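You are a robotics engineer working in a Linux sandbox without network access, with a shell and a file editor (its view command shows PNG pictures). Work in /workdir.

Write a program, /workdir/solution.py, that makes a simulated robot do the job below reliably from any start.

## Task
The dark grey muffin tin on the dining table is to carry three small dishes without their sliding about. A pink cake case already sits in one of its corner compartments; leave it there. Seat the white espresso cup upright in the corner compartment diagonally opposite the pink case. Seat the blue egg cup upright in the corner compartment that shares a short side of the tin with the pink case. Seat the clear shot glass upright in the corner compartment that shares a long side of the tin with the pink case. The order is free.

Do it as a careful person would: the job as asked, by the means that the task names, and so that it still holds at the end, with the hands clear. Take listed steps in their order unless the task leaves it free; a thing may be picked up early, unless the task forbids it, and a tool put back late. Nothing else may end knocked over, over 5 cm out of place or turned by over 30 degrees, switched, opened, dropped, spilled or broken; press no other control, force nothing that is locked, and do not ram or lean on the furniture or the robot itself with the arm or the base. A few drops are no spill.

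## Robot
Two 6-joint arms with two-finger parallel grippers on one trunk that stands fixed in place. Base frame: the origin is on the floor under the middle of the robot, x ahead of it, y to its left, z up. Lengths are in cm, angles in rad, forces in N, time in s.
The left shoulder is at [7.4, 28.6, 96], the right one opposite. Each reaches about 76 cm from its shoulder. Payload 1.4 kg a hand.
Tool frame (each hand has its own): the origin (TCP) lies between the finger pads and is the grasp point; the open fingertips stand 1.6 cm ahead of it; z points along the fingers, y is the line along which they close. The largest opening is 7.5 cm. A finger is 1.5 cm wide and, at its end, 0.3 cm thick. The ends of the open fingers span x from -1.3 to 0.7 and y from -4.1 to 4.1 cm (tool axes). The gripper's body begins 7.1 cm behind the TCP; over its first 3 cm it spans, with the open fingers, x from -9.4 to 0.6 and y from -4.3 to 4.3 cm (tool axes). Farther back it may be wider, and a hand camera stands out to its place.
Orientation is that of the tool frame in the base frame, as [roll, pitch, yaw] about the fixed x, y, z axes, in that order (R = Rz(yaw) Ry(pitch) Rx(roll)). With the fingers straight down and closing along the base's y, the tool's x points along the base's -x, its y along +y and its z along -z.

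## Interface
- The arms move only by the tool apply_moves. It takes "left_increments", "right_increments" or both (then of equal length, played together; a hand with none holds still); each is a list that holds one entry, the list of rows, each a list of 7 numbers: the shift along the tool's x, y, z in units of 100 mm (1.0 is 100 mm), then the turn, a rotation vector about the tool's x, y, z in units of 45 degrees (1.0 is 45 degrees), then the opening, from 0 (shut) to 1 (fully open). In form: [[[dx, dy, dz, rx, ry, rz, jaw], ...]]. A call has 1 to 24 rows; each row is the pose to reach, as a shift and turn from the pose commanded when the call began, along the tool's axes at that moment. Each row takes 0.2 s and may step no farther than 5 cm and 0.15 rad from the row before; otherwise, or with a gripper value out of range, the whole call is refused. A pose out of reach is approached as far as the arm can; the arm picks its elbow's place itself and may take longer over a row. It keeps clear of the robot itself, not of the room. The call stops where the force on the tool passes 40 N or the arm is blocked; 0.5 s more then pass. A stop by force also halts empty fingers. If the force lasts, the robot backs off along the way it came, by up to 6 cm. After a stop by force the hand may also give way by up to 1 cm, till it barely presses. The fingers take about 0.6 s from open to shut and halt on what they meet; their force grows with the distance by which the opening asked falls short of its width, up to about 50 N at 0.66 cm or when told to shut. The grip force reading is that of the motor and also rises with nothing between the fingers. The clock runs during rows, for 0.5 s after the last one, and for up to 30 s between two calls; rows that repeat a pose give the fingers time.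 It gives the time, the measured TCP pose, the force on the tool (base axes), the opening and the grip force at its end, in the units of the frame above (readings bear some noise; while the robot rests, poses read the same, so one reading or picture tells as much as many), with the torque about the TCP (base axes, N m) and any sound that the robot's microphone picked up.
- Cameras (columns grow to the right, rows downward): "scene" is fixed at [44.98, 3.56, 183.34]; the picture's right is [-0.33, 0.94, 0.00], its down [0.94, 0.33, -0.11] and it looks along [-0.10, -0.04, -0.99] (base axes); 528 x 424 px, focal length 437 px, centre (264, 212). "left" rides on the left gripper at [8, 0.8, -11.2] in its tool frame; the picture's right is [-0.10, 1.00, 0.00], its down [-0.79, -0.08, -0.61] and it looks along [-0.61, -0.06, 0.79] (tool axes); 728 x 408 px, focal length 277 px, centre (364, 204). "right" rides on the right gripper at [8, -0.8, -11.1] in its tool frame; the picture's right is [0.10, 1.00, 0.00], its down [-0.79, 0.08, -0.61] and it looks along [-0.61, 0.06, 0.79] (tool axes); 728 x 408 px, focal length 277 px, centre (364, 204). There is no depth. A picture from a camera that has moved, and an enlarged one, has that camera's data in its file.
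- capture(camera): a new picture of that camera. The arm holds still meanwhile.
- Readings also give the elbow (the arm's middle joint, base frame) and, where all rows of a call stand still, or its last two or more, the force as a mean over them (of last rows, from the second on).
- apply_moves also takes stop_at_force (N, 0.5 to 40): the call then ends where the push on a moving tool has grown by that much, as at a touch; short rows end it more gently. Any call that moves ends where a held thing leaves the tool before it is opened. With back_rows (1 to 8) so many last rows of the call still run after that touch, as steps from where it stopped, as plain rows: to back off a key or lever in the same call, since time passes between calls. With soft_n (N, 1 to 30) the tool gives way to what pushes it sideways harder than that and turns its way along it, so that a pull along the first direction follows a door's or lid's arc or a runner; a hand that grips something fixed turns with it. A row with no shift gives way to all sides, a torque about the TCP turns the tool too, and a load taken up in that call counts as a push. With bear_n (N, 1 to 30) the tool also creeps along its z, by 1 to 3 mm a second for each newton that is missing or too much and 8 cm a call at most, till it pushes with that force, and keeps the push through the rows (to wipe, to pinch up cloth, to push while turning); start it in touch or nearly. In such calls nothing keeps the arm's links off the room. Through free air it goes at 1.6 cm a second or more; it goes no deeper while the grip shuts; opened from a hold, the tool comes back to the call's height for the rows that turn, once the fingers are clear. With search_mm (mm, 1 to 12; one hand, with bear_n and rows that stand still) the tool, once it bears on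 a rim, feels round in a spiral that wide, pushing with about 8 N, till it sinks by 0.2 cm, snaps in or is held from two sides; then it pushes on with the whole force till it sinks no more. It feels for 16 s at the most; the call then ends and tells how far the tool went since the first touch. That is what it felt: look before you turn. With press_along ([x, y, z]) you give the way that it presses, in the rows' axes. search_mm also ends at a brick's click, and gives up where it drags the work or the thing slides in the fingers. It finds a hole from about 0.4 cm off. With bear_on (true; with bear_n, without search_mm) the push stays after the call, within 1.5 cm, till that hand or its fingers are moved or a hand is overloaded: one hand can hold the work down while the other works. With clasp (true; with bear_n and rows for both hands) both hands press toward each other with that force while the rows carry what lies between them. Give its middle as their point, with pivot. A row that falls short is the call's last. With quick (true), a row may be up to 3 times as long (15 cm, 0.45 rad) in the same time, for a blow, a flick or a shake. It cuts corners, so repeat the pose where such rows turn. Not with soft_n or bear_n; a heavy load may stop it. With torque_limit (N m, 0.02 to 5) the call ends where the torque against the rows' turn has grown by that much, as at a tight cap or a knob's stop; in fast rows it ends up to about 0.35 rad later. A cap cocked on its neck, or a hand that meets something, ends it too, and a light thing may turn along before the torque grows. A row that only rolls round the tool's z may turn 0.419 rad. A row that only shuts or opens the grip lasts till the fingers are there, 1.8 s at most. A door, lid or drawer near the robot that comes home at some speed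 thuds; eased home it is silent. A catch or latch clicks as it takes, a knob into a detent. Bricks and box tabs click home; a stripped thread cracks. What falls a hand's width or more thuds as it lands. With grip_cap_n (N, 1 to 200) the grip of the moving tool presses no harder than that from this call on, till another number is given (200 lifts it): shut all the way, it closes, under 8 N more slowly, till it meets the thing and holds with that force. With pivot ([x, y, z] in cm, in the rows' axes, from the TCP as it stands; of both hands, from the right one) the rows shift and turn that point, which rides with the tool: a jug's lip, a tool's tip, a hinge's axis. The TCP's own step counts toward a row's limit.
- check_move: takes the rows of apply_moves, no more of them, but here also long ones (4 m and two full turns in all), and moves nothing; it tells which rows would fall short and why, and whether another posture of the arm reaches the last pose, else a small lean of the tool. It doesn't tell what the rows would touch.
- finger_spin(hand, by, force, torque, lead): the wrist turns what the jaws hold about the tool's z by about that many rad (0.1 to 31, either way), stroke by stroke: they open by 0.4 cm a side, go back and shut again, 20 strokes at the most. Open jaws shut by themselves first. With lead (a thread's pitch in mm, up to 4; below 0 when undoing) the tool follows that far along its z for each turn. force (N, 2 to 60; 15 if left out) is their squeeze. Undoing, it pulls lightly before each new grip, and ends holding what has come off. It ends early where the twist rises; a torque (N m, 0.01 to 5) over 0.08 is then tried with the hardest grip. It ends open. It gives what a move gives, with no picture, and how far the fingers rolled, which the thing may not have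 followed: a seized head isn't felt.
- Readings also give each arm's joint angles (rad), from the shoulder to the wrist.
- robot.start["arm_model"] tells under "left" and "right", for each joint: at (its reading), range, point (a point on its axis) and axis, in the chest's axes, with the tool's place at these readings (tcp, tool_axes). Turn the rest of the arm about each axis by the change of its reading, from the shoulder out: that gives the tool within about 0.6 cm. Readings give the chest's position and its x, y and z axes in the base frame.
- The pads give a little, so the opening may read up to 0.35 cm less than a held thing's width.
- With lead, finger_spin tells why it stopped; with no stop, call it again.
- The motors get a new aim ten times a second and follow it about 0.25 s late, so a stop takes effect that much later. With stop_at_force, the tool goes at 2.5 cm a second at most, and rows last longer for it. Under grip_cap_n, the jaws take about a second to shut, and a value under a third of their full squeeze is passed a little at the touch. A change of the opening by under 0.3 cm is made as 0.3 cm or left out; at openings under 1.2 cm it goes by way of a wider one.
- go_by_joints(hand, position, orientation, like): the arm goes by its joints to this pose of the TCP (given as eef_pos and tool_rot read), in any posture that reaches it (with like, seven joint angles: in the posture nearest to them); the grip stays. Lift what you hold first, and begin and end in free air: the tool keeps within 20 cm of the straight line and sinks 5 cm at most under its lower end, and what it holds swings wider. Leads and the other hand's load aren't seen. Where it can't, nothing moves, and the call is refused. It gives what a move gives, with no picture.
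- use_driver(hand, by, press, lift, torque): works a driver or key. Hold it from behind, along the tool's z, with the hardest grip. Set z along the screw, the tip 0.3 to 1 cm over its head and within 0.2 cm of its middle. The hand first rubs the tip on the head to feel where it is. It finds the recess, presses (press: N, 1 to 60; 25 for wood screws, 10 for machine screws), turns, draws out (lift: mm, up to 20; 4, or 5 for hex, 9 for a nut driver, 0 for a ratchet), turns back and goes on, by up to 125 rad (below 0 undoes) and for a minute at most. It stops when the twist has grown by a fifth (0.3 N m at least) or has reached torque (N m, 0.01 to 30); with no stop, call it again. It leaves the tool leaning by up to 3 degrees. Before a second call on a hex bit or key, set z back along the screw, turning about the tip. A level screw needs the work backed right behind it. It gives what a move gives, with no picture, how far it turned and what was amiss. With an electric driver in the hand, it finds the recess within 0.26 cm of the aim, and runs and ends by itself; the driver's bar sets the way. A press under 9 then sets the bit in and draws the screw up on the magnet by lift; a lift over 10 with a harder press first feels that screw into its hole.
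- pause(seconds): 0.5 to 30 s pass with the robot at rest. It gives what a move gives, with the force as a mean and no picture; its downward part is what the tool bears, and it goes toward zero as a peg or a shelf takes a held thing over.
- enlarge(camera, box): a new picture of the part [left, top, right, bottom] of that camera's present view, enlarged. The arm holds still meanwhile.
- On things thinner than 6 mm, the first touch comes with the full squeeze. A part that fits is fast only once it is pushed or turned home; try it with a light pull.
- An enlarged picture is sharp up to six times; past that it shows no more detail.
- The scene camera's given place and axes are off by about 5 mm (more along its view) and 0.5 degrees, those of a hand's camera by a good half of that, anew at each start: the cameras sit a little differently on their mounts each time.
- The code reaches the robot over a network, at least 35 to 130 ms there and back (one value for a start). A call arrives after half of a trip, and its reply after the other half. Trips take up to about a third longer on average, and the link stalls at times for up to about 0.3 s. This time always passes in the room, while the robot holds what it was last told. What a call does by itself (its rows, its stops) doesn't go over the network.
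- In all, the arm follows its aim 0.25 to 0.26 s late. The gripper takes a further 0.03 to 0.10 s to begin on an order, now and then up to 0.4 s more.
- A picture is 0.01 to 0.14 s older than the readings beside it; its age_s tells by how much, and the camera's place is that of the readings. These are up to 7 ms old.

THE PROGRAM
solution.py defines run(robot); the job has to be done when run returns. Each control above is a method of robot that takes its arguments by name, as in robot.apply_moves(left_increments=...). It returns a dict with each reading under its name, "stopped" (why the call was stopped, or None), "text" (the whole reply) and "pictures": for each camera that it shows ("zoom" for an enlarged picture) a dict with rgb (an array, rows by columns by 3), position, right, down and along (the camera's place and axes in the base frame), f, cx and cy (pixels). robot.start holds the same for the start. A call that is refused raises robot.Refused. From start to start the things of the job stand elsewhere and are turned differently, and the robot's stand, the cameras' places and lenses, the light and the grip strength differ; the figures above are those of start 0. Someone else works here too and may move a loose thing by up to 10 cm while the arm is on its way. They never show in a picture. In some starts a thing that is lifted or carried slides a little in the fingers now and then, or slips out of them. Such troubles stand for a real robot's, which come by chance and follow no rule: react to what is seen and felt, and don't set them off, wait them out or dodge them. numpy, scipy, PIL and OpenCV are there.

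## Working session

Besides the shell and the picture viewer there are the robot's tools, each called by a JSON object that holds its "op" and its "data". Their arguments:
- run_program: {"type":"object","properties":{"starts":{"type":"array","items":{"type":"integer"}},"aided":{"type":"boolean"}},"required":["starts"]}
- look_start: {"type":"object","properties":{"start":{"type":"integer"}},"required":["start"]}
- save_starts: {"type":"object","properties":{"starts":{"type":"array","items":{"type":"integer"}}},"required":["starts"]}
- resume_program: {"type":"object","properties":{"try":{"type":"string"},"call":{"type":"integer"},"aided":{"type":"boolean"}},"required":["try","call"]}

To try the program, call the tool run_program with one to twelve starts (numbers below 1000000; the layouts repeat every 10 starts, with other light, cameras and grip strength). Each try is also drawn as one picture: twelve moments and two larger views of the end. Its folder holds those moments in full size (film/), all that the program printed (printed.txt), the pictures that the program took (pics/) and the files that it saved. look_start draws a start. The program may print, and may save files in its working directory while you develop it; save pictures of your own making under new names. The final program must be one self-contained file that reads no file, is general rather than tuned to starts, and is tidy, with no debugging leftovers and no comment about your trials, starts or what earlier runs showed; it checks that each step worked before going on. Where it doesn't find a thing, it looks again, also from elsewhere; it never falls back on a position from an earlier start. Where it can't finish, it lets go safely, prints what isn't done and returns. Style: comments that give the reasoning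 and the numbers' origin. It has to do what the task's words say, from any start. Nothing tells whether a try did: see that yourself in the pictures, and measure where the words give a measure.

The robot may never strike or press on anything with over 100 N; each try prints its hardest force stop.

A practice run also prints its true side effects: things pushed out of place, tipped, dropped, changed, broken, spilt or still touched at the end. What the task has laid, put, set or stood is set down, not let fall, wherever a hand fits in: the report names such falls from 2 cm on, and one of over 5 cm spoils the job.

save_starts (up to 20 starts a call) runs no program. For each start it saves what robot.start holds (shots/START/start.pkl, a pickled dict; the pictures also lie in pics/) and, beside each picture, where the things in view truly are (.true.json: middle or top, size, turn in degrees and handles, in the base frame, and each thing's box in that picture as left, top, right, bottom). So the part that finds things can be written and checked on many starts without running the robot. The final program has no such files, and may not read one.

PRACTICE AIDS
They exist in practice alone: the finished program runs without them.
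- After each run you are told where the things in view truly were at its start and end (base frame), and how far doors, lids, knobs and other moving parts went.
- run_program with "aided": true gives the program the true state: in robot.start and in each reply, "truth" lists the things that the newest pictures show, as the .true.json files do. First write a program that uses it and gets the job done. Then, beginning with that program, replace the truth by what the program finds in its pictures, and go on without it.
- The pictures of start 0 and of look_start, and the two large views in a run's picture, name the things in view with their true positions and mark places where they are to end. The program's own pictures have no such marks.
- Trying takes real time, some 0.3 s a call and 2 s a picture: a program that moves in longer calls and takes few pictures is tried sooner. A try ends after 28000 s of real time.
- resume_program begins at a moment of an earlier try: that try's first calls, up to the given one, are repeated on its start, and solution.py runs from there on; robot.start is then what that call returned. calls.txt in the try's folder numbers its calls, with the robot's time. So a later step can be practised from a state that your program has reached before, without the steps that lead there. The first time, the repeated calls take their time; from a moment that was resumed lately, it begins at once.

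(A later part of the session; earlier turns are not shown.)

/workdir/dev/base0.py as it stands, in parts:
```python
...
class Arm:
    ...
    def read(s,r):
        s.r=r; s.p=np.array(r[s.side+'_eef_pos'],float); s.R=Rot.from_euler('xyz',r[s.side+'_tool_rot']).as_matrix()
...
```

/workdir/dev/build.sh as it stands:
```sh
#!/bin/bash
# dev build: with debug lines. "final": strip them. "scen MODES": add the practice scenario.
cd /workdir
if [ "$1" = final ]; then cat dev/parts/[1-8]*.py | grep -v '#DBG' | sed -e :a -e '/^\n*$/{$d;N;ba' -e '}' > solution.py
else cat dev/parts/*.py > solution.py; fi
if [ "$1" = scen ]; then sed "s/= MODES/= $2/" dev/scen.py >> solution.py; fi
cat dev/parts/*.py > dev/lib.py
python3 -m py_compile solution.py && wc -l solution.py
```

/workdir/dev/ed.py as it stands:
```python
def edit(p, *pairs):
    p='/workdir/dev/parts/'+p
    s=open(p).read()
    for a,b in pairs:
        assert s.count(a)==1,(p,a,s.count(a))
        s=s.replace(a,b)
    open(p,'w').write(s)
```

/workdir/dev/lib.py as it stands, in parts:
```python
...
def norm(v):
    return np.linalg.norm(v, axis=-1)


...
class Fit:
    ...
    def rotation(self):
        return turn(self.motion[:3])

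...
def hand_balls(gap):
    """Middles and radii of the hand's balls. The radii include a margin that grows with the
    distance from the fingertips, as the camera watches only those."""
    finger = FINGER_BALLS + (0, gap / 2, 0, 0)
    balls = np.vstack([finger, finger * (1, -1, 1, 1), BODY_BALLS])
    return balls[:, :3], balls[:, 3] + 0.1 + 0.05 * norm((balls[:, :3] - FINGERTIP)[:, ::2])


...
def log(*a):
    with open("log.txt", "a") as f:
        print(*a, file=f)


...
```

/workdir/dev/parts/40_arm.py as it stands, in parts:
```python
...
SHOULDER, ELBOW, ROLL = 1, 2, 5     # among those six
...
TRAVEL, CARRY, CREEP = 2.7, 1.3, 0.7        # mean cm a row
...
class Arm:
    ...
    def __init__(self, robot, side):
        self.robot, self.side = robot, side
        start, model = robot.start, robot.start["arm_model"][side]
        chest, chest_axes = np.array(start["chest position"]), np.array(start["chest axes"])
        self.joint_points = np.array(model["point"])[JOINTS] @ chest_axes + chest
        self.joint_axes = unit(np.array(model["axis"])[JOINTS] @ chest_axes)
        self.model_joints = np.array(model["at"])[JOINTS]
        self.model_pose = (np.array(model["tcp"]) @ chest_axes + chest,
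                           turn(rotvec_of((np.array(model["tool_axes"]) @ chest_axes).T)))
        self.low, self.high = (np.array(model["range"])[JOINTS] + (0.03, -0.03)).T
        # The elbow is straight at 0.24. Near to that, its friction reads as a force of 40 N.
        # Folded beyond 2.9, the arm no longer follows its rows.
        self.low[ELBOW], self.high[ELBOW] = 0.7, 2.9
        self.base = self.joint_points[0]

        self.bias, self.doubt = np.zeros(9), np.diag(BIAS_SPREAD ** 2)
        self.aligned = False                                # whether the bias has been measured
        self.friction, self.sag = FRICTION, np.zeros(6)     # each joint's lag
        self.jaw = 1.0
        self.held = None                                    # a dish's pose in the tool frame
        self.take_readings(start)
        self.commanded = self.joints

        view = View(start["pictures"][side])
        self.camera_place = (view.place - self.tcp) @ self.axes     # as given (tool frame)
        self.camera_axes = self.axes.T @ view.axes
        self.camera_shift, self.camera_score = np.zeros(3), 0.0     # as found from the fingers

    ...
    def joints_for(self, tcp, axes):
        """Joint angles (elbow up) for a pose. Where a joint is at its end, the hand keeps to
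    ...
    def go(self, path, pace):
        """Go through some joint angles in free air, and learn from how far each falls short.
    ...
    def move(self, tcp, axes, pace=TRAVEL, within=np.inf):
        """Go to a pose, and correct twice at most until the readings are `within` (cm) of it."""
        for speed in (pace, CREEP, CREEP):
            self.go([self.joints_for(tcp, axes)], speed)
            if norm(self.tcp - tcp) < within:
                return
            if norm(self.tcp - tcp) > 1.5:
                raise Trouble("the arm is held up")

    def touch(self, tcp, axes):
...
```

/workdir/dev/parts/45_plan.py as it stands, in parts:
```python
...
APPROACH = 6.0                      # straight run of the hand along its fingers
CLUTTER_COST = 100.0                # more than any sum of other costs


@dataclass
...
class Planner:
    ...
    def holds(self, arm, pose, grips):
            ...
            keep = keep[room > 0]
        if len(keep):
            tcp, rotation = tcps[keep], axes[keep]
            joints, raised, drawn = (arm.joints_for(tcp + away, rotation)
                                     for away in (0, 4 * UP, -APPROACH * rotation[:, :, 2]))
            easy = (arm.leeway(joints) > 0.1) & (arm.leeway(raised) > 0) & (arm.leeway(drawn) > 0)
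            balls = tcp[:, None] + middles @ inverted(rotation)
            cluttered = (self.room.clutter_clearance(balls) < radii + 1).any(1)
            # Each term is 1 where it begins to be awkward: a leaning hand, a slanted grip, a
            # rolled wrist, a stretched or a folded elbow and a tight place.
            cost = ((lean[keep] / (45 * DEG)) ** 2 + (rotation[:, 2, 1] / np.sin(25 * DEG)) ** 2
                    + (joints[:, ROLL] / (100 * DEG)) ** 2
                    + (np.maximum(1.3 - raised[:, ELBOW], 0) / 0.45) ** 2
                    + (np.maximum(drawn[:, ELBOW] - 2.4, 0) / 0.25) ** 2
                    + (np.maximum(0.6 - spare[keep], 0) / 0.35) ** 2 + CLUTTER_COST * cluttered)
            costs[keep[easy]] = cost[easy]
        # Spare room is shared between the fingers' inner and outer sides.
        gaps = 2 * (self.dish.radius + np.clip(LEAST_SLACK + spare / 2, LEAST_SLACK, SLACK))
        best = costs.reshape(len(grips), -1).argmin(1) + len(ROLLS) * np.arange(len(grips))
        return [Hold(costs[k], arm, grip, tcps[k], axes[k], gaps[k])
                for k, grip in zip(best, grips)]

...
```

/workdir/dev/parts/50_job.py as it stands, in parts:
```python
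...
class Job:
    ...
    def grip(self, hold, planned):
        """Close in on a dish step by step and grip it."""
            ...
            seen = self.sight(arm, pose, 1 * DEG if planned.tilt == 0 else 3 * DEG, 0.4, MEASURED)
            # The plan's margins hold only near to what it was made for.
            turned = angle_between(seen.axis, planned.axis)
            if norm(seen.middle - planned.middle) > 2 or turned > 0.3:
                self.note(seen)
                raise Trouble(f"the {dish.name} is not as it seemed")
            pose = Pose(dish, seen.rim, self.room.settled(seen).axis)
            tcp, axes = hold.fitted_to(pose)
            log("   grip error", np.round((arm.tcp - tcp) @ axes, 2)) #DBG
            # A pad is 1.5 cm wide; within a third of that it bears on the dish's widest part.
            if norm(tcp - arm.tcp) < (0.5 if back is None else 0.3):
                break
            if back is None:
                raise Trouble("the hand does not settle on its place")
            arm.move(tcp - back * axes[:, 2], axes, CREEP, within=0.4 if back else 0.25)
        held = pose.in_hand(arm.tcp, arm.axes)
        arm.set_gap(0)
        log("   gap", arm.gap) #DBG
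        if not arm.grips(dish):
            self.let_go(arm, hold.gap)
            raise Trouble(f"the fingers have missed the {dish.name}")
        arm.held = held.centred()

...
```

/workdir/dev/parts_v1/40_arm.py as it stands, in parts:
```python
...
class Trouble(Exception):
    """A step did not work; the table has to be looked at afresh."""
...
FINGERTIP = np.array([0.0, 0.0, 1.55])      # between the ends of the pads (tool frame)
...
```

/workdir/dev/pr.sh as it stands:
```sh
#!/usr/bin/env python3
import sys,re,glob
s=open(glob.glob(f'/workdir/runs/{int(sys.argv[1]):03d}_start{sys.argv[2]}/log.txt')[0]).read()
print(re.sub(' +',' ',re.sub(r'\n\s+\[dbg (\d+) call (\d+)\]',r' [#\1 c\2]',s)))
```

```bash
cd /workdir; cat > dev/t22.py <<'E'
import json,re,numpy as np
rows=[json.loads(l) for l in open('/workdir/runs/031_start1/samples.jsonl')]
bad=np.array(['body' in r[4] for r in rows])
tcp=np.array([r[1] for r in rows]); ax=np.array([r[2] for r in rows]); q=np.array([r[3] for r in rows])
print(bad.sum(), len(bad))
for d in (0,10,14,18,22,26,30):
    w=tcp-d*ax[:,:,2]
    thr=w[bad,0].max()
    print(d, 'max x of bad',round(thr,1),'good below', (w[~bad,0]<thr).sum())
w=tcp-22*ax[:,:,2]
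for k in np.argsort(w[:,0])[:150]:
    print('BAD' if bad[k] else '   ', rows[k][0][0], np.round(w[k],1), 'tcp',np.round(tcp[k],1), 'elbow %.2f'%q[k,2], re.findall(r'short by [\d.]+ cm and [\d.]+',rows[k][4]))
print('folded good', [(round(q[k,2],2)) for k in range(len(q)) if not bad[k] and q[k,2]>2.8])
E
python3 dev/t22.py; grep -n "elbow 2.[89]\|elbow 3" -r runs/02*/printed.txt | head -30
```

```text
61 900
0 max x of bad 31.6 good below 348
10 max x of bad 25.2 good below 212
14 max x of bad 23.0 good below 183
18 max x of bad 22.0 good below 225
22 max x of bad 21.4 good below 286
26 max x of bad 20.8 good below 328
30 max x of bad 20.2 good below 375
BAD l [ 5.8  0.  98.9] tcp [24.9  2.9 88.6] elbow 2.21 ['short by 1.0 cm and 0.052']
    l [ 5.8  2.7 98.8] tcp [24.6 -1.1 88.1] elbow 2.23 []
BAD r [ 6.6 -2.3 98.9] tcp [24.2  2.1 86.4] elbow 2.39 ['short by 1.7 cm and 0.052']
BAD l [ 6.6 43.3 97.8] tcp [25.  39.5 86.3] elbow 2.91 ['short by 1.4 cm and 0.105']
BAD r [  6.8 -11.2  93.6] tcp [ 24.8 -12.5  81. ] elbow 2.76 ['short by 1.5 cm and 0.052']
    r [  7.1 -44.8 101.5] tcp [ 25.2 -42.8  89.2] elbow 2.82 []
    r [  7.3 -37.3 100.2] tcp [ 24.6 -44.5  88.5] elbow 2.98 []
BAD l [  7.6  21.3 103.6] tcp [24.2 20.7 89.2] elbow 2.80 ['short by 0.3 cm and 0.017']
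    r [ 7.8  1.8 99.7] tcp [26.4  8.5 89.9] elbow 2.23 []
BAD l [ 8.3 -0.9 95.3] tcp [27.3  5.2 86. ] elbow 2.18 ['short by 0.7 cm and 0.052']
    l [  8.4   1.8 100.6] tcp [25.9  3.8 87.4] elbow 2.32 []
    r [  8.6 -16.4 102.7] tcp [ 25.4 -18.   88.6] elbow 2.76 []
BAD r [  8.7 -43.5  91.1] tcp [ 28.1 -40.6  81.1] elbow 2.94 ['short by 0.5 cm and 0.017']
BAD r [ 8.8  2.5 92.8] tcp [27.1  8.  81.8] elbow 2.18 ['short by 3.1 cm and 0.07']
BAD r [  9.  -13.4  91.3] tcp [ 28.3 -13.7  80.8] elbow 2.97 ['short by 1.1 cm and 0.052']
BAD r [  9.  -37.8 104.9] tcp [ 25.2 -39.9  90.2] elbow 2.76 ['short by 1.8 cm and 0.07']
BAD l [  9.2 -10.6  98.1] tcp [26.9 -6.9 85.6] elbow 1.61 ['short by 2.8 cm and 0.07']
BAD l [ 9.2  7.4 89.4] tcp [28.   6.3 78. ] elbow 2.67 ['short by 1.3 cm and 0.035']
BAD r [ 9.5  2.9 94.8] tcp [29.   1.9 84.8] elbow 2.15 ['short by 2.0 cm and 0.07']
    r [  9.7   9.  101.2] tcp [24.3 12.5 85.2] elbow 1.69 []
    r [  9.8 -15.6 100.6] tcp [25.6 -4.5 90. ] elbow 2.74 []
    l [ 10.5   3.4 100.4] tcp [27.6  6.7 87. ] elbow 2.31 []
    r [ 10.5  15.5 103.9] tcp [25.9 11.9 88.6] elbow 1.17 []
BAD r [ 10.5 -15.2  95.3] tcp [ 25.8 -13.1  79.5] elbow 2.88 ['short by 0.6 cm and 0.017']
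BAD l [10.6  3.4 92. ] tcp [27.5 -3.5 79.6] elbow 2.35 ['short by 0.5 cm and 0.017']
    r [ 10.7 -26.8 102.6] tcp [ 28.5 -21.4  90.9] elbow 2.92 []
BAD l [10.9 23.3 98.4] tcp [27.8 17.7 85.4] elbow 2.99 ['short by 1.4 cm and 0.052']
    r [ 10.9  -9.2 103.5] tcp [ 24.2 -12.5  86.2] elbow 2.45 []
    l [10.9 56.  96. ] tcp [28.5 47.8 85.6] elbow 2.40 []
BAD r [ 11.  -38.5  98.9] tcp [ 28.2 -37.9  85.1] elbow 2.98 ['short by 1.2 cm and 0.052']
    r [ 11.1 -44.6 102.6] tcp [ 25.6 -47.2  86.3] elbow 2.69 []
    l [11.4 45.1 96.3] tcp [28.8 42.1 83.1] elbow 2.85 []
    l [ 11.7  -3.4 106.7] tcp [26.1 -4.6 90.2] elbow 1.77 []
    r [11.8  7.2 99.6] tcp [30.3  0.4 89.8] elbow 1.77 []
    l [11.9 13.4 93.2] tcp [31.2  9.  83.7] elbow 2.79 []
BAD l [ 11.9  21.5 102.4] tcp [24.4 27.3 85.3] elbow 2.80 ['short by 0.4 cm and 0.0']
    l [ 11.9   5.1 105.3] tcp [27.9  8.2 90.6] elbow 2.24 []
    r [ 11.9 -10.8 101.2] tcp [ 31.  -16.1  91.8] elbow 2.75 []
BAD r [ 12.  -15.4  99.1] tcp [ 27.1 -11.9  83.5] elbow 2.72 ['short by 1.4 cm and 0.052']
    l [ 12.    9.9 103.6] tcp [25.3 -0.  89.1] elbow 2.42 []
BAD l [12.3  6.1 96.7] tcp [24.1 -3.2 80.7] elbow 2.41 ['short by 0.8 cm and 0.017']
BAD r [12.4  2.8 92.4] tcp [29.9 -0.9 79.6] elbow 2.00 ['short by 1.1 cm and 0.035']
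    r [12.6 -5.5 89.4] tcp [32.2 -8.3 79.8] elbow 2.68 []
    r [ 12.6 -54.2 103.3] tcp [ 27.1 -42.5  91.6] elbow 2.27 []
BAD l [12.6 43.2 96.8] tcp [26.9 29.6 87. ] elbow 2.82 ['short by 0.4 cm and 0.035']
    r [ 12.6  -4.3 105.6] tcp [24.3 -8.3 87.4] elbow 2.21 []
BAD l [12.6 10.8 96.4] tcp [28.6  5.1 82.4] elbow 2.58 ['short by 1.8 cm and 0.07']
BAD l [12.7 46.8 97.6] tcp [26.4 33.3 87. ] elbow 2.65 ['short by 0.6 cm and 0.157']
    l [12.7  3.3 95.2] tcp [32.3  6.8 85.7] elbow 2.42 []
    l [ 12.8  25.8 100.8] tcp [24.8 37.3 86.4] elbow 2.94 []
    l [ 12.8  12.  106.4] tcp [25.2 10.1 88.4] elbow 2.50 []
    l [ 12.9  -3.1 104. ] tcp [30.3 -7.3 91.3] elbow 1.92 []
    l [12.9 46.6 93.3] tcp [32.2 43.9 83. ] elbow 2.79 []
    r [ 13.  -41.4  95.1] tcp [ 30.1 -37.7  81.8] elbow 3.01 []
BAD r [13.   2.7 94.7] tcp [27.   9.3 79. ] elbow 2.03 ['short by 1.7 cm and 0.035']
BAD r [13.  -5.3 98.2] tcp [25.1  4.2 82.4] elbow 2.35 ['short by 1.4 cm and 0.035']
BAD r [ 13.1 -21.1  96.4] tcp [ 28.4 -28.   82.2] elbow 2.97 ['short by 0.3 cm and 0.017']
    r [ 13.1 -26.6  99.2] tcp [ 29.2 -15.5  89.2] elbow 3.00 []
BAD l [13.1  9.2 93.1] tcp [24.3 -6.7 82.9] elbow 2.59 ['short by 1.8 cm and 0.052']
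BAD l [13.1  8.3 92.5] tcp [29.9  5.  78.7] elbow 2.62 ['short by 1.1 cm and 0.035']
BAD r [ 13.1 -33.  108.2] tcp [ 26.8 -33.1  91. ] elbow 2.66 ['short by 0.4 cm and 0.017']
    r [ 13.2 -37.6 104.1] tcp [ 29.1 -32.1  89.8] elbow 2.77 []
    l [ 13.3  14.2 104. ] tcp [30.6 19.6 91.6] elbow 2.63 []
    r [ 13.3 -22.1 104.9] tcp [ 27.4 -11.4  91.8] elbow 2.74 []
    r [13.3  3.2 97.7] tcp [32.1  6.7 86.8] elbow 2.02 []
    r [ 13.3 -35.  105.9] tcp [ 26.6 -28.9  89.6] elbow 2.75 []
    l [ 13.5  39.8 100.6] tcp [29.1 42.1 85.3] elbow 2.82 []
    l [13.5 21.7 95.2] tcp [32.  16.8 84.3] elbow 2.98 []
BAD r [ 13.6 -26.6  99.1] tcp [ 26.5 -32.7  82.4] elbow 2.96 ['short by 1.7 cm and 0.035']
    r [ 13.7 -24.6  99. ] tcp [ 32.4 -22.9  87.5] elbow 2.96 []
    r [ 13.8 -44.3  99.3] tcp [ 24.8 -45.6  80.3] elbow 2.69 []
BAD r [ 13.8 -19.3  97.1] tcp [25.6 -7.2 83. ] elbow 2.84 ['short by 1.0 cm and 0.035']
BAD r [13.9 -6.1 95.8] tcp [ 27.7 -13.5  80.4] elbow 2.43 ['short by 0.5 cm and 0.017']
    l [ 13.9 -10.6 102. ] tcp [ 31.3 -12.9  88.7] elbow 1.75 []
    l [ 13.9  -6.6 105.4] tcp [24.9 -8.  86.5] elbow 1.83 []
    l [ 13.9  30.1 100.7] tcp [25.8 29.2 82.2] elbow 2.91 []
    r [14.   9.7 95. ] tcp [33.4 12.1 84.8] elbow 1.77 []
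    r [ 14.  -13.5 103. ] tcp [29.  -8.6 87.6] elbow 2.52 []
    l [ 14.1  -6.1 102.6] tcp [29.2 -7.5 86.7] elbow 1.86 []
    r [ 14.1 -53.8  99. ] tcp [ 27.2 -46.4  83. ] elbow 2.34 []
    l [ 14.1  21.9 101.5] tcp [31.1 23.6 87.6] elbow 2.83 []
    l [ 14.2  -3.  100. ] tcp [32.7  4.3 90.6] elbow 1.98 []
    r [ 14.2  -1.3 103.5] tcp [28.6 -0.  86.9] elbow 2.02 []
    l [ 14.3   3.9 104.4] tcp [26.   8.7 86.5] elbow 2.15 []
    r [ 14.3 -19.   98.4] tcp [ 32.7 -23.   87. ] elbow 2.81 []
    r [ 14.3 -48.4  94.1] tcp [ 32.2 -40.5  83.9] elbow 2.80 []
    r [ 14.3 -53.6  95.4] tcp [ 25.9 -42.7  80.2] elbow 2.48 []
BAD l [14.5 -2.7 98.7] tcp [ 24.3 -11.   80.8] elbow 1.91 ['short by 2.9 cm and 0.052']
    r [ 14.5 -34.3 104.6] tcp [ 26.4 -32.7  86.1] elbow 2.75 []
BAD l [ 14.5 -15.3 100.1] tcp [ 27.8 -12.4  82.8] elbow 1.36 ['short by 0.5 cm and 0.0']
BAD l [14.6 -1.5 97.3] tcp [31.6  2.1 83.8] elbow 2.09 ['short by 1.4 cm and 0.052']
    l [14.6 13.7 94.1] tcp [30.5  2.9 83.4] elbow 2.71 []
BAD r [ 14.7 -22.5  98.4] tcp [ 28.2 -16.5  82.2] elbow 2.88 ['short by 0.4 cm and 0.017']
    l [ 14.8  26.5 104.1] tcp [28.3 34.6 88.7] elbow 2.77 []
    r [ 14.8 -12.9  98.2] tcp [ 34.4 -10.9  88.4] elbow 2.74 []
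    l [14.9 -2.8 92.1] tcp [32.   2.4 79.3] elbow 2.20 []
    l [ 14.9  28.1 104. ] tcp [30.1 29.6 88.1] elbow 2.78 []
    l [ 15.   17.5 109.8] tcp [26.7 16.7 91.2] elbow 2.43 []
    r [ 15.    3.9 100.5] tcp [33.7  1.8 89.1] elbow 1.92 []
    r [15.   6.4 93.8] tcp [31.3 -0.9 80.9] elbow 1.95 []
BAD r [ 15.  -16.1  98.1] tcp [27.8 -9.4 81.5] elbow 2.70 ['short by 1.0 cm and 0.017']
    l [15.  30.2 99.6] tcp [29.3 22.3 84.8] elbow 2.94 []
    r [ 15.1 -23.7  98.4] tcp [ 33.  -23.2  85.6] elbow 2.91 []
BAD l [15.1 24.3 98.7] tcp [30.5 33.1 85.8] elbow 2.94 ['short by 1.0 cm and 0.035']
    r [15.1 -4.8 89.7] tcp [31.2  5.7 78.9] elbow 2.42 []
    r [ 15.1 -32.6 104.1] tcp [ 28.6 -26.2  88. ] elbow 2.77 []
    r [ 15.1 -15.1 101.9] tcp [26.1 -8.7 83.9] elbow 2.59 []
BAD r [15.2  5.4 98.8] tcp [27.3 -2.9 82.4] elbow 1.93 ['short by 1.3 cm and 0.07']
    r [ 15.2  -3.8 102.1] tcp [25.3 -2.9 82.6] elbow 2.23 []
BAD r [15.5  0.9 97.3] tcp [25.9 -2.4 78.2] elbow 1.98 ['short by 0.4 cm and 0.0']
    r [ 15.5 -15.5 100.9] tcp [33.  -9.4 89.1] elbow 2.75 []
    r [ 15.5 -44.2 104. ] tcp [ 24.3 -31.2  88.6] elbow 2.61 []
    l [15.6 22.  92.7] tcp [32.3 18.3 78.9] elbow 2.93 []
BAD r [ 15.7 -33.1  99.8] tcp [ 25.  -37.   80.3] elbow 2.86 ['short by 0.6 cm and 0.017']
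    r [ 15.7 -36.5  96.4] tcp [ 30.1 -47.2  83.7] elbow 2.93 []
    r [ 15.8 -36.9 104.3] tcp [ 24.4 -41.   84.5] elbow 2.70 []
    l [ 15.8  12.1 108.7] tcp [28.3  7.1 91.3] elbow 2.30 []
    l [ 15.8  48.9 105.3] tcp [28.9 42.  89. ] elbow 2.41 []
    r [15.9 -4.3 96.2] tcp [27.4  8.5 82.5] elbow 2.27 []
    r [ 15.9 -22.   90.9] tcp [ 32.5 -13.9  78.9] elbow 2.94 []
BAD r [ 15.9 -16.3  98.6] tcp [ 27.4 -24.   81.5] elbow 2.74 ['short by 1.7 cm and 0.07']
    l [15.9 -3.  99.7] tcp [ 30.  -13.3  86.2] elbow 1.95 []
    r [ 15.9 -25.9 102.4] tcp [ 24.8 -24.5  82.3] elbow 2.78 []
    r [16.  -5.  95.6] tcp [31.9 -5.2 80.4] elbow 2.47 []
    r [ 16.    3.6 104.1] tcp [29.5 -2.1 87.7] elbow 1.94 []
    r [ 16.1 -35.  101.3] tcp [ 31.4 -26.3  88.1] elbow 2.93 []
    r [16.2 -8.2 94.4] tcp [30.5 -2.3 78.7] elbow 2.44 []
    r [ 16.2  15.7 101.7] tcp [27.6  8.6 84.2] elbow 1.27 []
    r [ 16.3 -40.1 109.3] tcp [ 28.7 -38.2  91.3] elbow 2.48 []
    l [ 16.4  13.6 100.7] tcp [25.2  4.  83. ] elbow 2.52 []
    r [ 16.4  -4.  106.6] tcp [25.2  9.4 91.6] elbow 2.09 []
    r [ 16.4  -8.2 107.3] tcp [27.7  0.2 90.3] elbow 2.19 []
    r [ 16.4  -9.3 101.5] tcp [32.2 -5.1 86.7] elbow 2.45 []
    r [ 16.4  -2.9 108.3] tcp [27.5 -9.4 90.3] elbow 1.99 []
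    l [16.5  5.1 92.9] tcp [32.9  9.6 79.1] elbow 2.41 []
    l [ 16.5 -15.9 103.5] tcp [29.3 -9.8 86.7] elbow 0.93 []
    l [ 16.5   0.8 103.6] tcp [26.1  6.1 84.6] elbow 2.09 []
    r [16.5 -8.9 94.3] tcp [33.1 -7.4 80. ] elbow 2.53 []
    l [ 16.5   2.6 101.6] tcp [31.5  4.9 85.6] elbow 2.14 []
    l [16.5 25.1 94.2] tcp [33.9 17.5 83. ] elbow 2.98 []
    l [16.5 20.1 99.7] tcp [31.1 21.  83.3] elbow 2.73 []
    l [16.6  7.6 91.5] tcp [35.  11.  79.9] elbow 2.55 []
    r [ 16.6  -1.5 100.3] tcp [30.7  7.5 86. ] elbow 2.19 []
    r [ 16.7  -1.7 102.4] tcp [26.2 -3.7 82.7] elbow 2.07 []
    r [ 16.7  -3.4 107.1] tcp [26.9 -3.7 87.6] elbow 2.00 []
BAD l [16.7  9.7 94.4] tcp [27.1 26.6 84.8] elbow 2.42 ['short by 1.1 cm and 0.122']
    l [ 16.7  48.1 102.3] tcp [33.5 41.3 89.8] elbow 2.58 []
    l [ 16.7  32.9 100.5] tcp [29.2 45.3 87.3] elbow 2.85 []
BAD l [16.7  6.  95.3] tcp [25.2 19.5 80.1] elbow 2.32 ['short by 1.7 cm and 0.087']
    l [ 16.8  -1.1 106.5] tcp [29.1  1.2 88.4] elbow 1.80 []
folded good [np.float64(2.94), np.float64(2.81), np.float64(2.93), np.float64(2.83), np.float64(2.86), np.float64(2.81), np.float64(2.88), np.float64(2.84), np.float64(2.98), np.float64(2.82), np.float64(2.9), np.float64(2.8), np.float64(2.84), np.float64(3.01), np.float64(2.82), np.float64(2.93), np.float64(2.96), np.float64(2.89), np.float64(2.98), np.float64(2.91), np.float64(2.92), np.float64(2.82), np.float64(2.82), np.float64(3.0), np.float64(2.94), np.float64(2.82), np.float64(2.8), np.float64(2.83), np.float64(2.85), np.float64(2.91), np.float64(2.91), np.float64(2.98), np.float64(2.9), np.float64(2.87), np.float64(2.85), np.float64(2.8), np.float64(2.82), np.float64(2.98), np.float64(2.83), np.float64(2.93), np.float64(2.85), np.float64(2.93), np.float64(2.94), np.float64(2.84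), np.float64(2.85), np.float64(2.93)]
```

```bash
cd /workdir; cat > dev/t22.py <<'E'
import json,re,numpy as np,sys
sys.path.insert(0,'dev')
import lib
rows=[json.loads(l) for l in open('/workdir/runs/031_start1/samples.jsonl')]
bad=np.array(['body' in r[4] for r in rows])
tcp=np.array([r[1] for r in rows]); ax=np.array([r[2] for r in rows]); q=np.array([r[3] for r in rows])
print(bad.sum(), len(bad))
res=[]
for x in np.arange(-14,4,1.):
  for z in np.arange(-30,2,1.):
    w=tcp+ax@np.array([x,0,z])
    thr=w[bad,0].max()
    res.append(((w[~bad,0]<thr).sum(),x,z,thr))
res.sort()
print(res[:10])
m,r=lib.hand_balls(7.5)
b=tcp[:,None]+m@np.swapaxes(ax,1,2)
mx=(b[...,0]-r).min(1)
thr=mx[bad].max()
print(thr,(mx[~bad]<thr).sum(), np.sort(mx[bad])[-10:])
for t in (8,10,12,13,14,15,16,17):
    print(t,(mx[bad]>t).sum(),(mx[~bad]<t).sum())
for k in np.flatnonzero(bad):
    j=(b[k,:,0]-r).argmin()
    print(rows[k][0][0],np.round(mx[k],1),m[j],np.round(b[k,j],1),'elbow %.2f'%q[k,2], re.findall(r'short by [\d.]+ cm and [\d.]+',rows[k][4]))
E
python3 dev/t22.py
```

```text
61 900
[(np.int64(180), np.float64(1.0), np.float64(-12.0), np.float64(23.31646444008465)), (np.int64(183), np.float64(0.0), np.float64(-14.0), np.float64(22.97532707860713)), (np.int64(189), np.float64(2.0), np.float64(-9.0), np.float64(24.271471553248233)), (np.int64(190), np.float64(0.0), np.float64(-15.0), np.float64(22.672024652990995)), (np.int64(190), np.float64(0.0), np.float64(-13.0), np.float64(23.498209126618804)), (np.int64(190), np.float64(1.0), np.float64(-11.0), np.float64(23.88484033993352)), (np.int64(194), np.float64(0.0), np.float64(-12.0), np.float64(24.06658502646767)), (np.int64(195), np.float64(1.0), np.float64(-13.0), np.float64(23.124889693291724)), (np.int64(195), np.float64(1.0), np.float64(-10.0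), np.float64(24.453216239782385)), (np.int64(195), np.float64(2.0), np.float64(-8.0), np.float64(24.8398474530971))]
15.813425700799122 186 [14.40245464 14.45070364 14.67034433 14.89918604 15.1249725  15.17885083
 15.31227614 15.75122231 15.7923796  15.8134257 ]
8 56 6
10 47 19
12 29 50
13 18 77
14 14 111
15 6 146
16 0 192
17 0 239
r 11.0 [  8.   0. -12.] [ 13.9 -39.8  86.5] elbow 2.98 ['short by 1.2 cm and 0.052']
r 11.1 [  8.   0. -12.] [ 14.  -30.9  87.3] elbow 2.86 ['short by 0.6 cm and 0.017']
r 11.9 [  8.   0. -12.] [14.8 -6.3 85. ] elbow 2.06 ['short by 0.6 cm and 0.017']
r 13.8 [  8.   0. -12.] [16.6  6.1 86.1] elbow 1.93 ['short by 1.3 cm and 0.07']
r 10.8 [  8.   0. -12.] [ 13.7 -27.5  86.3] elbow 2.96 ['short by 1.7 cm and 0.035']
r 12.8 [  8.   0. -12.] [15.7 -2.7 81.3] elbow 2.00 ['short by 1.1 cm and 0.035']
r 9.4 [ -4.5   0.  -16.6] [ 15.3 -41.  104.1] elbow 2.76 ['short by 1.8 cm and 0.07']
r 8.8 [  8.   0. -12.] [ 11.7 -12.7  82.8] elbow 2.88 ['short by 0.6 cm and 0.017']
r 13.6 [  8.   0. -12.] [16.4 12.1 87.3] elbow 1.37 ['short by 0.5 cm and 0.0']
r 11.0 [  8.   0. -12.] [13.9 -7.4 87.2] elbow 2.29 ['short by 0.5 cm and 0.0']
r 14.0 [  8.   0. -12.] [ 16.9 -27.2  80.3] elbow 2.86 ['short by 0.4 cm and 0.017']
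r 10.5 [ -4.5   0.  -16.6] [16.3  2.6 96.4] elbow 2.15 ['short by 2.0 cm and 0.07']
r 15.8 [  8.   0. -12.] [ 18.6 -25.4  85.5] elbow 2.83 ['short by 0.6 cm and 0.017']
r 12.8 [ -4.5   0.  -16.6] [ 18.6 -14.2  97.1] elbow 2.84 ['short by 1.0 cm and 0.035']
r 11.7 [  8.   0. -12.] [14.6  2.4 82. ] elbow 2.03 ['short by 1.7 cm and 0.035']
r 12.3 [  8.   0. -12.] [ 15.2 -15.3  85.3] elbow 2.70 ['short by 1.0 cm and 0.017']
r 6.9 [  8.   0. -12.] [ 9.8  0.9 86.9] elbow 2.39 ['short by 1.7 cm and 0.052']
r 12.1 [  8.   0. -12.] [ 15.  -22.9  83.8] elbow 2.97 ['short by 0.3 cm and 0.017']
r 7.5 [  8.   0. -12.] [ 10.4 -11.9  81.3] elbow 2.76 ['short by 1.5 cm and 0.052']
r 15.8 [  8.   0. -12.] [ 18.7 -24.4  81.3] elbow 2.97 ['short by 0.7 cm and 0.035']
r 15.1 [  8.   0. -12.] [18.  -7.5 85.7] elbow 2.53 ['short by 1.2 cm and 0.052']
r 11.1 [  8.   0. -12.] [ 13.9 -17.   86.6] elbow 2.72 ['short by 1.4 cm and 0.052']
r 14.7 [  8.   0. -12.] [17.6  6.6 85.6] elbow 1.37 ['short by 1.1 cm and 0.017']
r 11.8 [  8.   0. -12.] [14.7 -8.  83.2] elbow 2.43 ['short by 0.5 cm and 0.017']
r 11.8 [  8.   0. -12.] [ 14.7 -20.1  85.9] elbow 2.88 ['short by 0.4 cm and 0.017']
r 13.1 [  8.   0. -12.] [ 16.  -16.3  85.8] elbow 2.74 ['short by 1.7 cm and 0.07']
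r 10.6 [  8.   0. -12.] [13.4 -3.8 85.5] elbow 2.35 ['short by 1.4 cm and 0.035']
r 9.6 [ -4.5   0.  -16.6] [ 15.4 -45.2  91.8] elbow 2.94 ['short by 0.5 cm and 0.017']
r 9.9 [ -4.5   0.  -16.6] [ 15.7 -15.1  92.4] elbow 2.97 ['short by 1.1 cm and 0.052']
r 10.6 [  8.   0. -12.] [13.5 -3.6 85.5] elbow 1.98 ['short by 0.4 cm and 0.0']
r 11.1 [  8.   0. -12.] [ 14.  -29.   96.1] elbow 2.66 ['short by 0.4 cm and 0.017']
r 14.2 [  8.   0. -12.] [ 17.1 -28.7  87. ] elbow 2.75 ['short by 0.3 cm and 0.0']
r 9.5 [ -4.5   0.  -16.6] [15.4  4.8 94. ] elbow 2.18 ['short by 3.1 cm and 0.07']
l 15.8 [  8.   0. -12.] [18.7 20.6 81. ] elbow 2.66 ['short by 1.1 cm and 0.035']
l 8.8 [ -4.5   0.  -16.6] [14.7  1.6 97.1] elbow 2.18 ['short by 0.7 cm and 0.052']
l 14.4 [  8.   0. -12.] [17.3 27.6 82.3] elbow 2.95 ['short by 0.9 cm and 0.035']
l 14.4 [-8.7  -4.85 -5.2 ] [16.1 21.4 85.2] elbow 2.90 ['short by 1.2 cm and 0.105']
l 12.0 [  8.   0. -12.] [14.9 11.5 85.3] elbow 2.51 ['short by 0.7 cm and 0.017']
l 14.4 [  8.   0. -12.] [17.3 16.1 83.3] elbow 2.42 ['short by 1.1 cm and 0.122']
l 11.3 [ -4.5   0.  -16.6] [17.1 20.1 98.7] elbow 2.99 ['short by 1.4 cm and 0.052']
l 15.2 [  8.   0. -12.] [18.1 31.8 86.4] elbow 2.80 ['short by 0.6 cm and 0.017']
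l 15.3 [  8.   0. -12.] [18.2 29.7 82.1] elbow 2.98 ['short by 1.3 cm and 0.035']
l 7.3 [ -4.5   0.  -16.6] [ 13.1  17.4 101.9] elbow 2.80 ['short by 0.3 cm and 0.017']
l 10.3 [ -4.5   0.  -16.6] [16.2 -0.9 92.3] elbow 2.35 ['short by 0.5 cm and 0.017']
l 6.6 [ -4.5   0.  -16.6] [ 12.4   1.7 100.3] elbow 2.21 ['short by 1.0 cm and 0.052']
l 12.4 [ -4.5   0.  -16.6] [18.2 39.3 98.3] elbow 2.82 ['short by 0.4 cm and 0.035']
l 12.2 [  8.   0. -12.] [15.1 -1.1 86. ] elbow 1.91 ['short by 2.9 cm and 0.052']
l 9.7 [  8.   0. -12.] [12.6  4.8 84. ] elbow 2.41 ['short by 0.8 cm and 0.017']
l 9.6 [  8.   0. -12.] [12.5 -8.4 86. ] elbow 1.61 ['short by 2.8 cm and 0.07']
l 12.2 [  8.   0. -12.] [ 15.1 -17.3  87.4] elbow 1.36 ['short by 0.5 cm and 0.0']
l 12.0 [  8.   0. -12.] [14.8 10.  83.3] elbow 2.32 ['short by 1.7 cm and 0.087']
l 7.5 [ -4.5   0.  -16.6] [13.4 41.4 98.8] elbow 2.91 ['short by 1.4 cm and 0.105']
l 8.2 [  8.   0. -12.] [11.1 24.3 90. ] elbow 2.80 ['short by 0.4 cm and 0.0']
l 14.9 [  8.   0. -12.] [17.8 26.3 86.4] elbow 2.94 ['short by 1.0 cm and 0.035']
l 12.6 [ -4.5   0.  -16.6] [18.4  6.7 96.1] elbow 2.58 ['short by 1.8 cm and 0.07']
l 11.6 [  8.   0. -12.] [14.5  3.7 81.6] elbow 2.59 ['short by 1.8 cm and 0.052']
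l 10.3 [ -4.5   0.  -16.6] [16.2  7.7 90.4] elbow 2.67 ['short by 1.3 cm and 0.035']
l 12.1 [ -4.5   0.  -16.6] [17.9 42.3 98.9] elbow 2.65 ['short by 0.6 cm and 0.157']
l 13.1 [  8.   0. -12.] [16.   3.3 85.9] elbow 2.12 ['short by 1.9 cm and 0.017']
l 12.7 [  8.   0. -12.] [15.6  5.8 80.2] elbow 2.62 ['short by 1.1 cm and 0.035']
l 14.5 [  8.   0. -12.] [17.3 -0.  84.8] elbow 2.09 ['short by 1.4 cm and 0.052']
```

```bash
cd /workdir; cat dev/ed.py; cp -r dev/parts dev/parts_v4; cat > /tmp/e1.py <<'E'
import sys; sys.path.insert(0,'/workdir/dev')
from ed import edit
edit('40_arm.py',
("""        # The elbow is straight at 0.24. Near to that, its friction reads as a force of 40 N.
        # Folded beyond 2.9, the arm no longer follows its rows.
        self.low[ELBOW], self.high[ELBOW] = 0.7, 2.9
""",
"""        # The elbow is straight at 0.24. Near to that, its friction reads as a force of 40 N.
        self.low[ELBOW] = 0.7
"""),
("""        for speed in (pace, CREEP, CREEP):
            self.go([self.joints_for(tcp, axes)], speed)
            if norm(self.tcp - tcp) < within:
                return
            if norm(self.tcp - tcp) > 1.5:
                raise Trouble("the arm is held up")
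""",
"""        lag = self.friction, self.sag
        for speed in (pace, CREEP, CREEP):
            self.go([self.joints_for(tcp, axes)], speed)
            miss = norm(self.tcp - tcp)
            if miss < within:
                return
            if miss > 1.5:
                break
        if miss > 0.5:      # something is in the way, and that tells nothing about the joints
            self.friction, self.sag = lag
        if miss > 1.5:
            raise Trouble("the arm is held up")
"""))
edit('45_plan.py',
("""CLUTTER_COST = 100.0                # more than any sum of other costs
""",
"""CLUTTER_COST = 100.0                # more than any sum of other costs
TRUNK_X = 17                        # check_move lets every hand pass that keeps ahead of this
"""),
("""            # Each term is 1 where it begins to be awkward: a leaning hand, a slanted grip, a
            # rolled wrist, a stretched or a folded elbow and a tight place.
""",
"""            rear = (balls[..., 0] - radii).min(1) - APPROACH * np.maximum(rotation[:, 0, 2], 0)
            # Each term is 1 where it begins to be awkward: a leaning hand, a slanted grip, a
            # rolled wrist, a stretched elbow, a hand near the trunk and a tight place.
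"""),
("""                    + (np.maximum(drawn[:, ELBOW] - 2.4, 0) / 0.25) ** 2
""",
"""                    + (np.maximum(TRUNK_X - rear, 0) / 1.5) ** 2
"""))
edit('50_job.py',
("""            log("   grip error", np.round((arm.tcp - tcp) @ axes, 2)) #DBG
            # A pad is 1.5 cm wide; within a third of that it bears on the dish's widest part.
            if norm(tcp - arm.tcp) < (0.5 if back is None else 0.3):
                break
            if back is None:
                raise Trouble("the hand does not settle on its place")
""",
"""            miss = (tcp - arm.tcp) @ axes
            log("   grip error", np.round(-miss, 2)) #DBG
            if norm(miss) < 0.3:
                break
            if back is None:
                # A pad is 1.5 cm wide; within a third of that it bears on the dish's widest
                # part. Fingertips that have met the tin will do if they still pass its axis.
                if norm(miss[:2]) < 0.5 and -0.5 < miss[2] < (FINGERTIP - hold.grip.middle)[2]:
                    break
                raise Trouble("the hand does not settle on its place")
"""))
E
grep -n "grip error\|settle" runs/029_start65/printed.txt | head -40; grep -n PLAN runs/029_start65/printed.txt
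```

```text
def edit(p, *pairs):
    p='/workdir/dev/parts/'+p
    s=open(p).read()
    for a,b in pairs:
        assert s.count(a)==1,(p,a,s.count(a))
        s=s.replace(a,b)
    open(p,'w').write(s)
3:Starting afresh, as the hand does not settle on its place.
6:Starting afresh, as the hand does not settle on its place.
7:Starting afresh, as the hand does not settle on its place.
8:Starting afresh, as the hand does not settle on its place.
9:Starting afresh, as the hand does not settle on its place.
```

```bash
cd /workdir; dev/pr.sh 029 65 | grep -n "grip error\|settle\|PLAN" | head -70
```

```text
26: PLAN stage 0 cost 0.9 goal [52.5 11.6 78.8] tilt 0 left grip [-0.1 0. -0.1] pitch 15 z [ 0.25 0.07 -0.97] y [-0.26 0.97 0. ] gap 6.0
29: grip error [ 0.18 0.11 -6.06]
32: grip error [ 0.11 0.09 -2.87]
35: grip error [-0.14 -0.05 -0.09]
38: PLAN stage 0 cost 0.3 goal [52.5 11.6 78.8] tilt 0 left grip [0. 0. 0.] pitch 15 z [ 0.25 -0.07 -0.97] y [0.26 0.97 0. ] gap 5.8
83: PLAN stage 0 cost 0.1 goal [ 36.1 -12.5 79.2] tilt 0 right grip [ 0. 0. -0.7] pitch 0 z [ 0. 0. -1.] y [0. 1. 0.] gap 6.1
87: grip error [-0.15 -0.05 -5.83]
91: grip error [-0.07 0.07 -3.13]
95: grip error [ 0.13 0.09 -0.18]
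98: PLAN stage 0 cost 0.0 goal [ 36.1 -12.5 79.2] tilt 0 right grip [-0.1 0. -0.5] pitch 0 z [ 0. 0. -1.] y [-0.5 0.87 0. ] gap 6.0
136: PLAN stage 2 cost 6.8 goal [ 41.6 -39.8 78. ] tilt 85 right grip [2.4 0. 1.4] pitch -115 z [ 0.07 0.06 -1. ] y [-0.67 0.74 0. ] gap 5.4
140: grip error [ 0.17 0.23 -6. ]
144: grip error [ 0.05 0.08 -3.06]
151: grip error [ 0.08 0.01 -0.8 ]
159: grip error [ 0.09 0.01 -0.79]
166: grip error [ 0.1 0.02 -0.79]
167:TROUBLE the hand does not settle on its place
188: PLAN stage 0 cost 0.4 goal [ 52.7 -12.4 79.9] tilt 0 right grip [-0.3 0. -0.6] pitch 20 z [ 0.33 0.09 -0.94] y [-0.26 0.97 0. ] gap 7.7
193: grip error [ 0.19 0.03 -5.82]
198: grip error [ 0.24 0.03 -2.7 ]
204: grip error [0.03 0.13 0.03]
207: PLAN stage 0 cost 0.2 goal [ 52.7 -12.4 79.9] tilt 0 right grip [-0.4 0. -0.7] pitch 20 z [ 0.34 0.09 -0.94] y [-0.26 0.97 0. ] gap 7.7
277: PLAN stage 0 cost 0.5 goal [ 52.7 -12.4 79.9] tilt 0 right grip [-0.3 0. -0.6] pitch 20 z [ 0.33 0.12 -0.94] y [-0.26 0.97 0.03] gap 7.7
282: grip error [ 0.24 0.32 -5.88]
287: grip error [-0.1 0.08 -3.14]
292: grip error [ 0.01 -0.04 -0.01]
295: PLAN stage 0 cost 0.2 goal [ 52.7 -12.4 79.9] tilt 0 right grip [-0.4 0. -0.6] pitch 20 z [ 0.33 0.09 -0.94] y [-0.26 0.97 0. ] gap 7.7
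305: PLAN stage 0 cost 0.2 goal [ 52.7 -12.4 79.9] tilt 0 right grip [-0.4 -0. -0.7] pitch 20 z [ 0.33 0.09 -0.94] y [-0.27 0.96 -0.01] gap 7.6
387: PLAN stage 2 cost 6.4 goal [ 42.8 -35.9 78. ] tilt 85 right grip [2.4 0. 1.2] pitch -110 z [ 0.11 0.11 -0.99] y [-0.68 0.73 0. ] gap 5.5
391: grip error [ 0.17 0.11 -6.15]
395: grip error [ 0.11 0.08 -3.04]
404: grip error [-0.04 -0.02 -0.8 ]
412: grip error [-0.11 -0.02 -0.77]
419: grip error [-0.03 -0.02 -0.79]
420:TROUBLE the hand does not settle on its place
442: PLAN stage 2 cost 6.5 goal [ 42.2 -35.6 78. ] tilt 85 right grip [2.4 0. 1.4] pitch -115 z [ 0.07 0.07 -1. ] y [-0.69 0.72 0. ] gap 5.5
446: grip error [ 0.14 0.34 -5.57]
450: grip error [ 0.16 0.22 -2.84]
460: grip error [ 0.2 0.09 -0.78]
467: grip error [ 0.2 0.09 -0.77]
473: grip error [ 0.2 0.09 -0.78]
474:TROUBLE the hand does not settle on its place
504: PLAN stage 2 cost 6.2 goal [ 42.2 -35.6 78. ] tilt 85 right grip [2.4 0. 1.2] pitch -110 z [ 0.11 0.11 -0.99] y [-0.69 0.72 0. ] gap 5.5
508: grip error [ 0.33 0.15 -5.51]
512: grip error [-0. 0.01 -3.07]
519: grip error [ 0.08 0.03 -0.81]
525: grip error [ 0.05 0.03 -0.81]
531: grip error [ 0.01 0.03 -0.78]
532:TROUBLE the hand does not settle on its place
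561: PLAN stage 2 cost 6.3 goal [ 42.2 -35.6 78. ] tilt 85 right grip [2.4 0. 1.2] pitch -110 z [ 0.11 0.11 -0.99] y [-0.7 0.72 0. ] gap 5.5
565: grip error [ 0.25 0.28 -5.49]
569: grip error [-0.22 0.14 -3.06]
575: grip error [ 0.31 0.16 -0.98]
581: grip error [ 0.22 0.16 -0.92]
587: grip error [ 0.3 0.17 -0.96]
588:TROUBLE the hand does not settle on its place
```

```bash
cd /workdir; python3 - <<'E'
s=open('/tmp/e1.py').read()
s=s.replace("""                # part. Fingertips that have met the tin will do if they still pass its axis.
                if norm(miss[:2]) < 0.5 and -0.5 < miss[2] < (FINGERTIP - hold.grip.middle)[2]:
""","""                # part. Fingertips that meet the tin 1 cm early still reach the dish's axis.
                if norm(miss[:2]) < 0.5 and -0.5 < miss[2] < 1:
""")
open('/tmp/e1.py','w').write(s)
E
python3 /tmp/e1.py && dev/build.sh && awk 'length>100 && !/#DBG/' dev/parts/[1-8]*.py; cat dev/ev.py; cat dev/parts/90_debug.py | head -70
```

```text
1842 solution.py
#!/usr/bin/env python3
# events of a batch: grips, slips, moves by others, troubles, weakest accepted fits
import sys,re,glob,os
for d in sorted(glob.glob(f'/workdir/runs/{int(sys.argv[1]):03d}_start*')):
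    L=open(d+'/log.txt').read().split('\n'); print('==',os.path.basename(d))
    last={}; o=[]
    for l in L:
        m=re.match(r'\s+TRUTH (.*) \[(.*)\] tilt (\d+) c(\d+)',l)
        if m:
            n,p,t,c=m.group(1),[float(x) for x in m.group(2).split(',')],int(m.group(3)),m.group(4)
            if n in last:
                q,u=last[n]; dist=((p[0]-q[0])**2+(p[1]-q[1])**2)**.5
                if abs(t-u)>4 or (dist>1 and abs(p[2]-q[2])<0.15 and p[2]<79): o.append(f'[{n} {q}/{u}->{p}/{t} c{c}]')
            last[n]=(p,t)
        elif re.search('STOPPED|TROUBLE|TEXT|^SCEN',l): o.append('<'+l.strip().replace('; the commanded pose is now the measured one','')+'>')
        elif l.startswith('ADVANCE'): o.append('A:'+l.split()[1])
        elif l.startswith('   gap'): o.append(l.strip())
    print(' '.join(o), '| END', {k.split()[0]:v[1] for k,v in last.items() if v[1]})


def log(*a):
    with open("log.txt", "a") as f:
        print(*a, file=f)


_shown = [0]
def show(tag, view, points):
    import os
    os.makedirs("dbg", exist_ok=True)
    im = view.rgb.copy()
    im[view.free == 0] //= 2
    for p in view.project(points):
        if abs(p).max() < 3000:
            cv2.circle(im, (int(p[0] * 8), int(p[1] * 8)), 8, (0, 255, 0), -1, cv2.LINE_AA, 3)
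    cv2.putText(im, f"{_shown[0]} c{Spy.calls} {tag}", (4, view.size[1] - 8), 0, 0.7, (255, 255, 0), 2)
    cv2.imwrite(f"dbg/{_shown[0]:03d}.jpg", im[..., ::-1], [cv2.IMWRITE_JPEG_QUALITY, 85])
    log(f"      [dbg {_shown[0]} call {Spy.calls}]")
    _shown[0] += 1


class Spy:
    calls = 0
    truth = {}
    def __init__(self, robot):
        self.r, self.start, self.Refused, self.last = robot, robot.start, robot.Refused, {}
        self.note(robot.start)
    def note(self, reply):
        import json
        for t in reply.get("truth") or []:
            if "centre" in t and t["name"] in ("espresso cup", "shot glass", "egg cup", "muffin tin", "cake case"):
                now = (*t["centre"], t["tilt"])
                Spy.truth[t["name"]] = t
                if self.last.get(t["name"]) != now:
                    self.last[t["name"]] = now
                    log(f"      TRUTH {t['name']} {t['centre']} tilt {t['tilt']} c{Spy.calls}")
        if Spy.truth:
            with open("truth.jsonl", "a") as f:
                print(json.dumps([Spy.calls, Spy.truth]), file=f)
        for line in reply["text"].split("\n"):
            if "sound" in line or "heard" in line:
                log("      TEXT", line)
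        if reply.get("stopped"):
            log("      STOPPED", reply["stopped"], f"c{Spy.calls}", reply.get("left_finger_gap"), reply.get("right_finger_gap"))
    def __getattr__(self, name):
        def call(**kw):
            Spy.calls += 1
            reply = getattr(self.r, name)(**kw)
            self.note(reply)
            return reply
        return call


def show_map(room):
    v = room.overhead.copy()
    v.rgb = v.rgb.copy()
    v.rgb[room.to_rough == 0] //= 2
    v.rgb[room.to_clutter == 0] = (255, 0, 0)
    v.rgb[room.to_strays == 0] = (255, 0, 255)
    show("clutter", v, np.vstack([room.free_spots(EGG_CUP, np.array([6, y, 92])) for y in (30, -30)] + [p.hull()[-16:] for p in room.poses.values()]))


def log_joints(arm, before, goal, command, within):
    import json
    with open("joints.jsonl", "a") as f:
        print(json.dumps([arm.side, arm.held and arm.held.dish.name, within, before.tolist(), goal.tolist(), command.tolist(), arm.joints.tolist()]), file=f)


_dumped = {}
```

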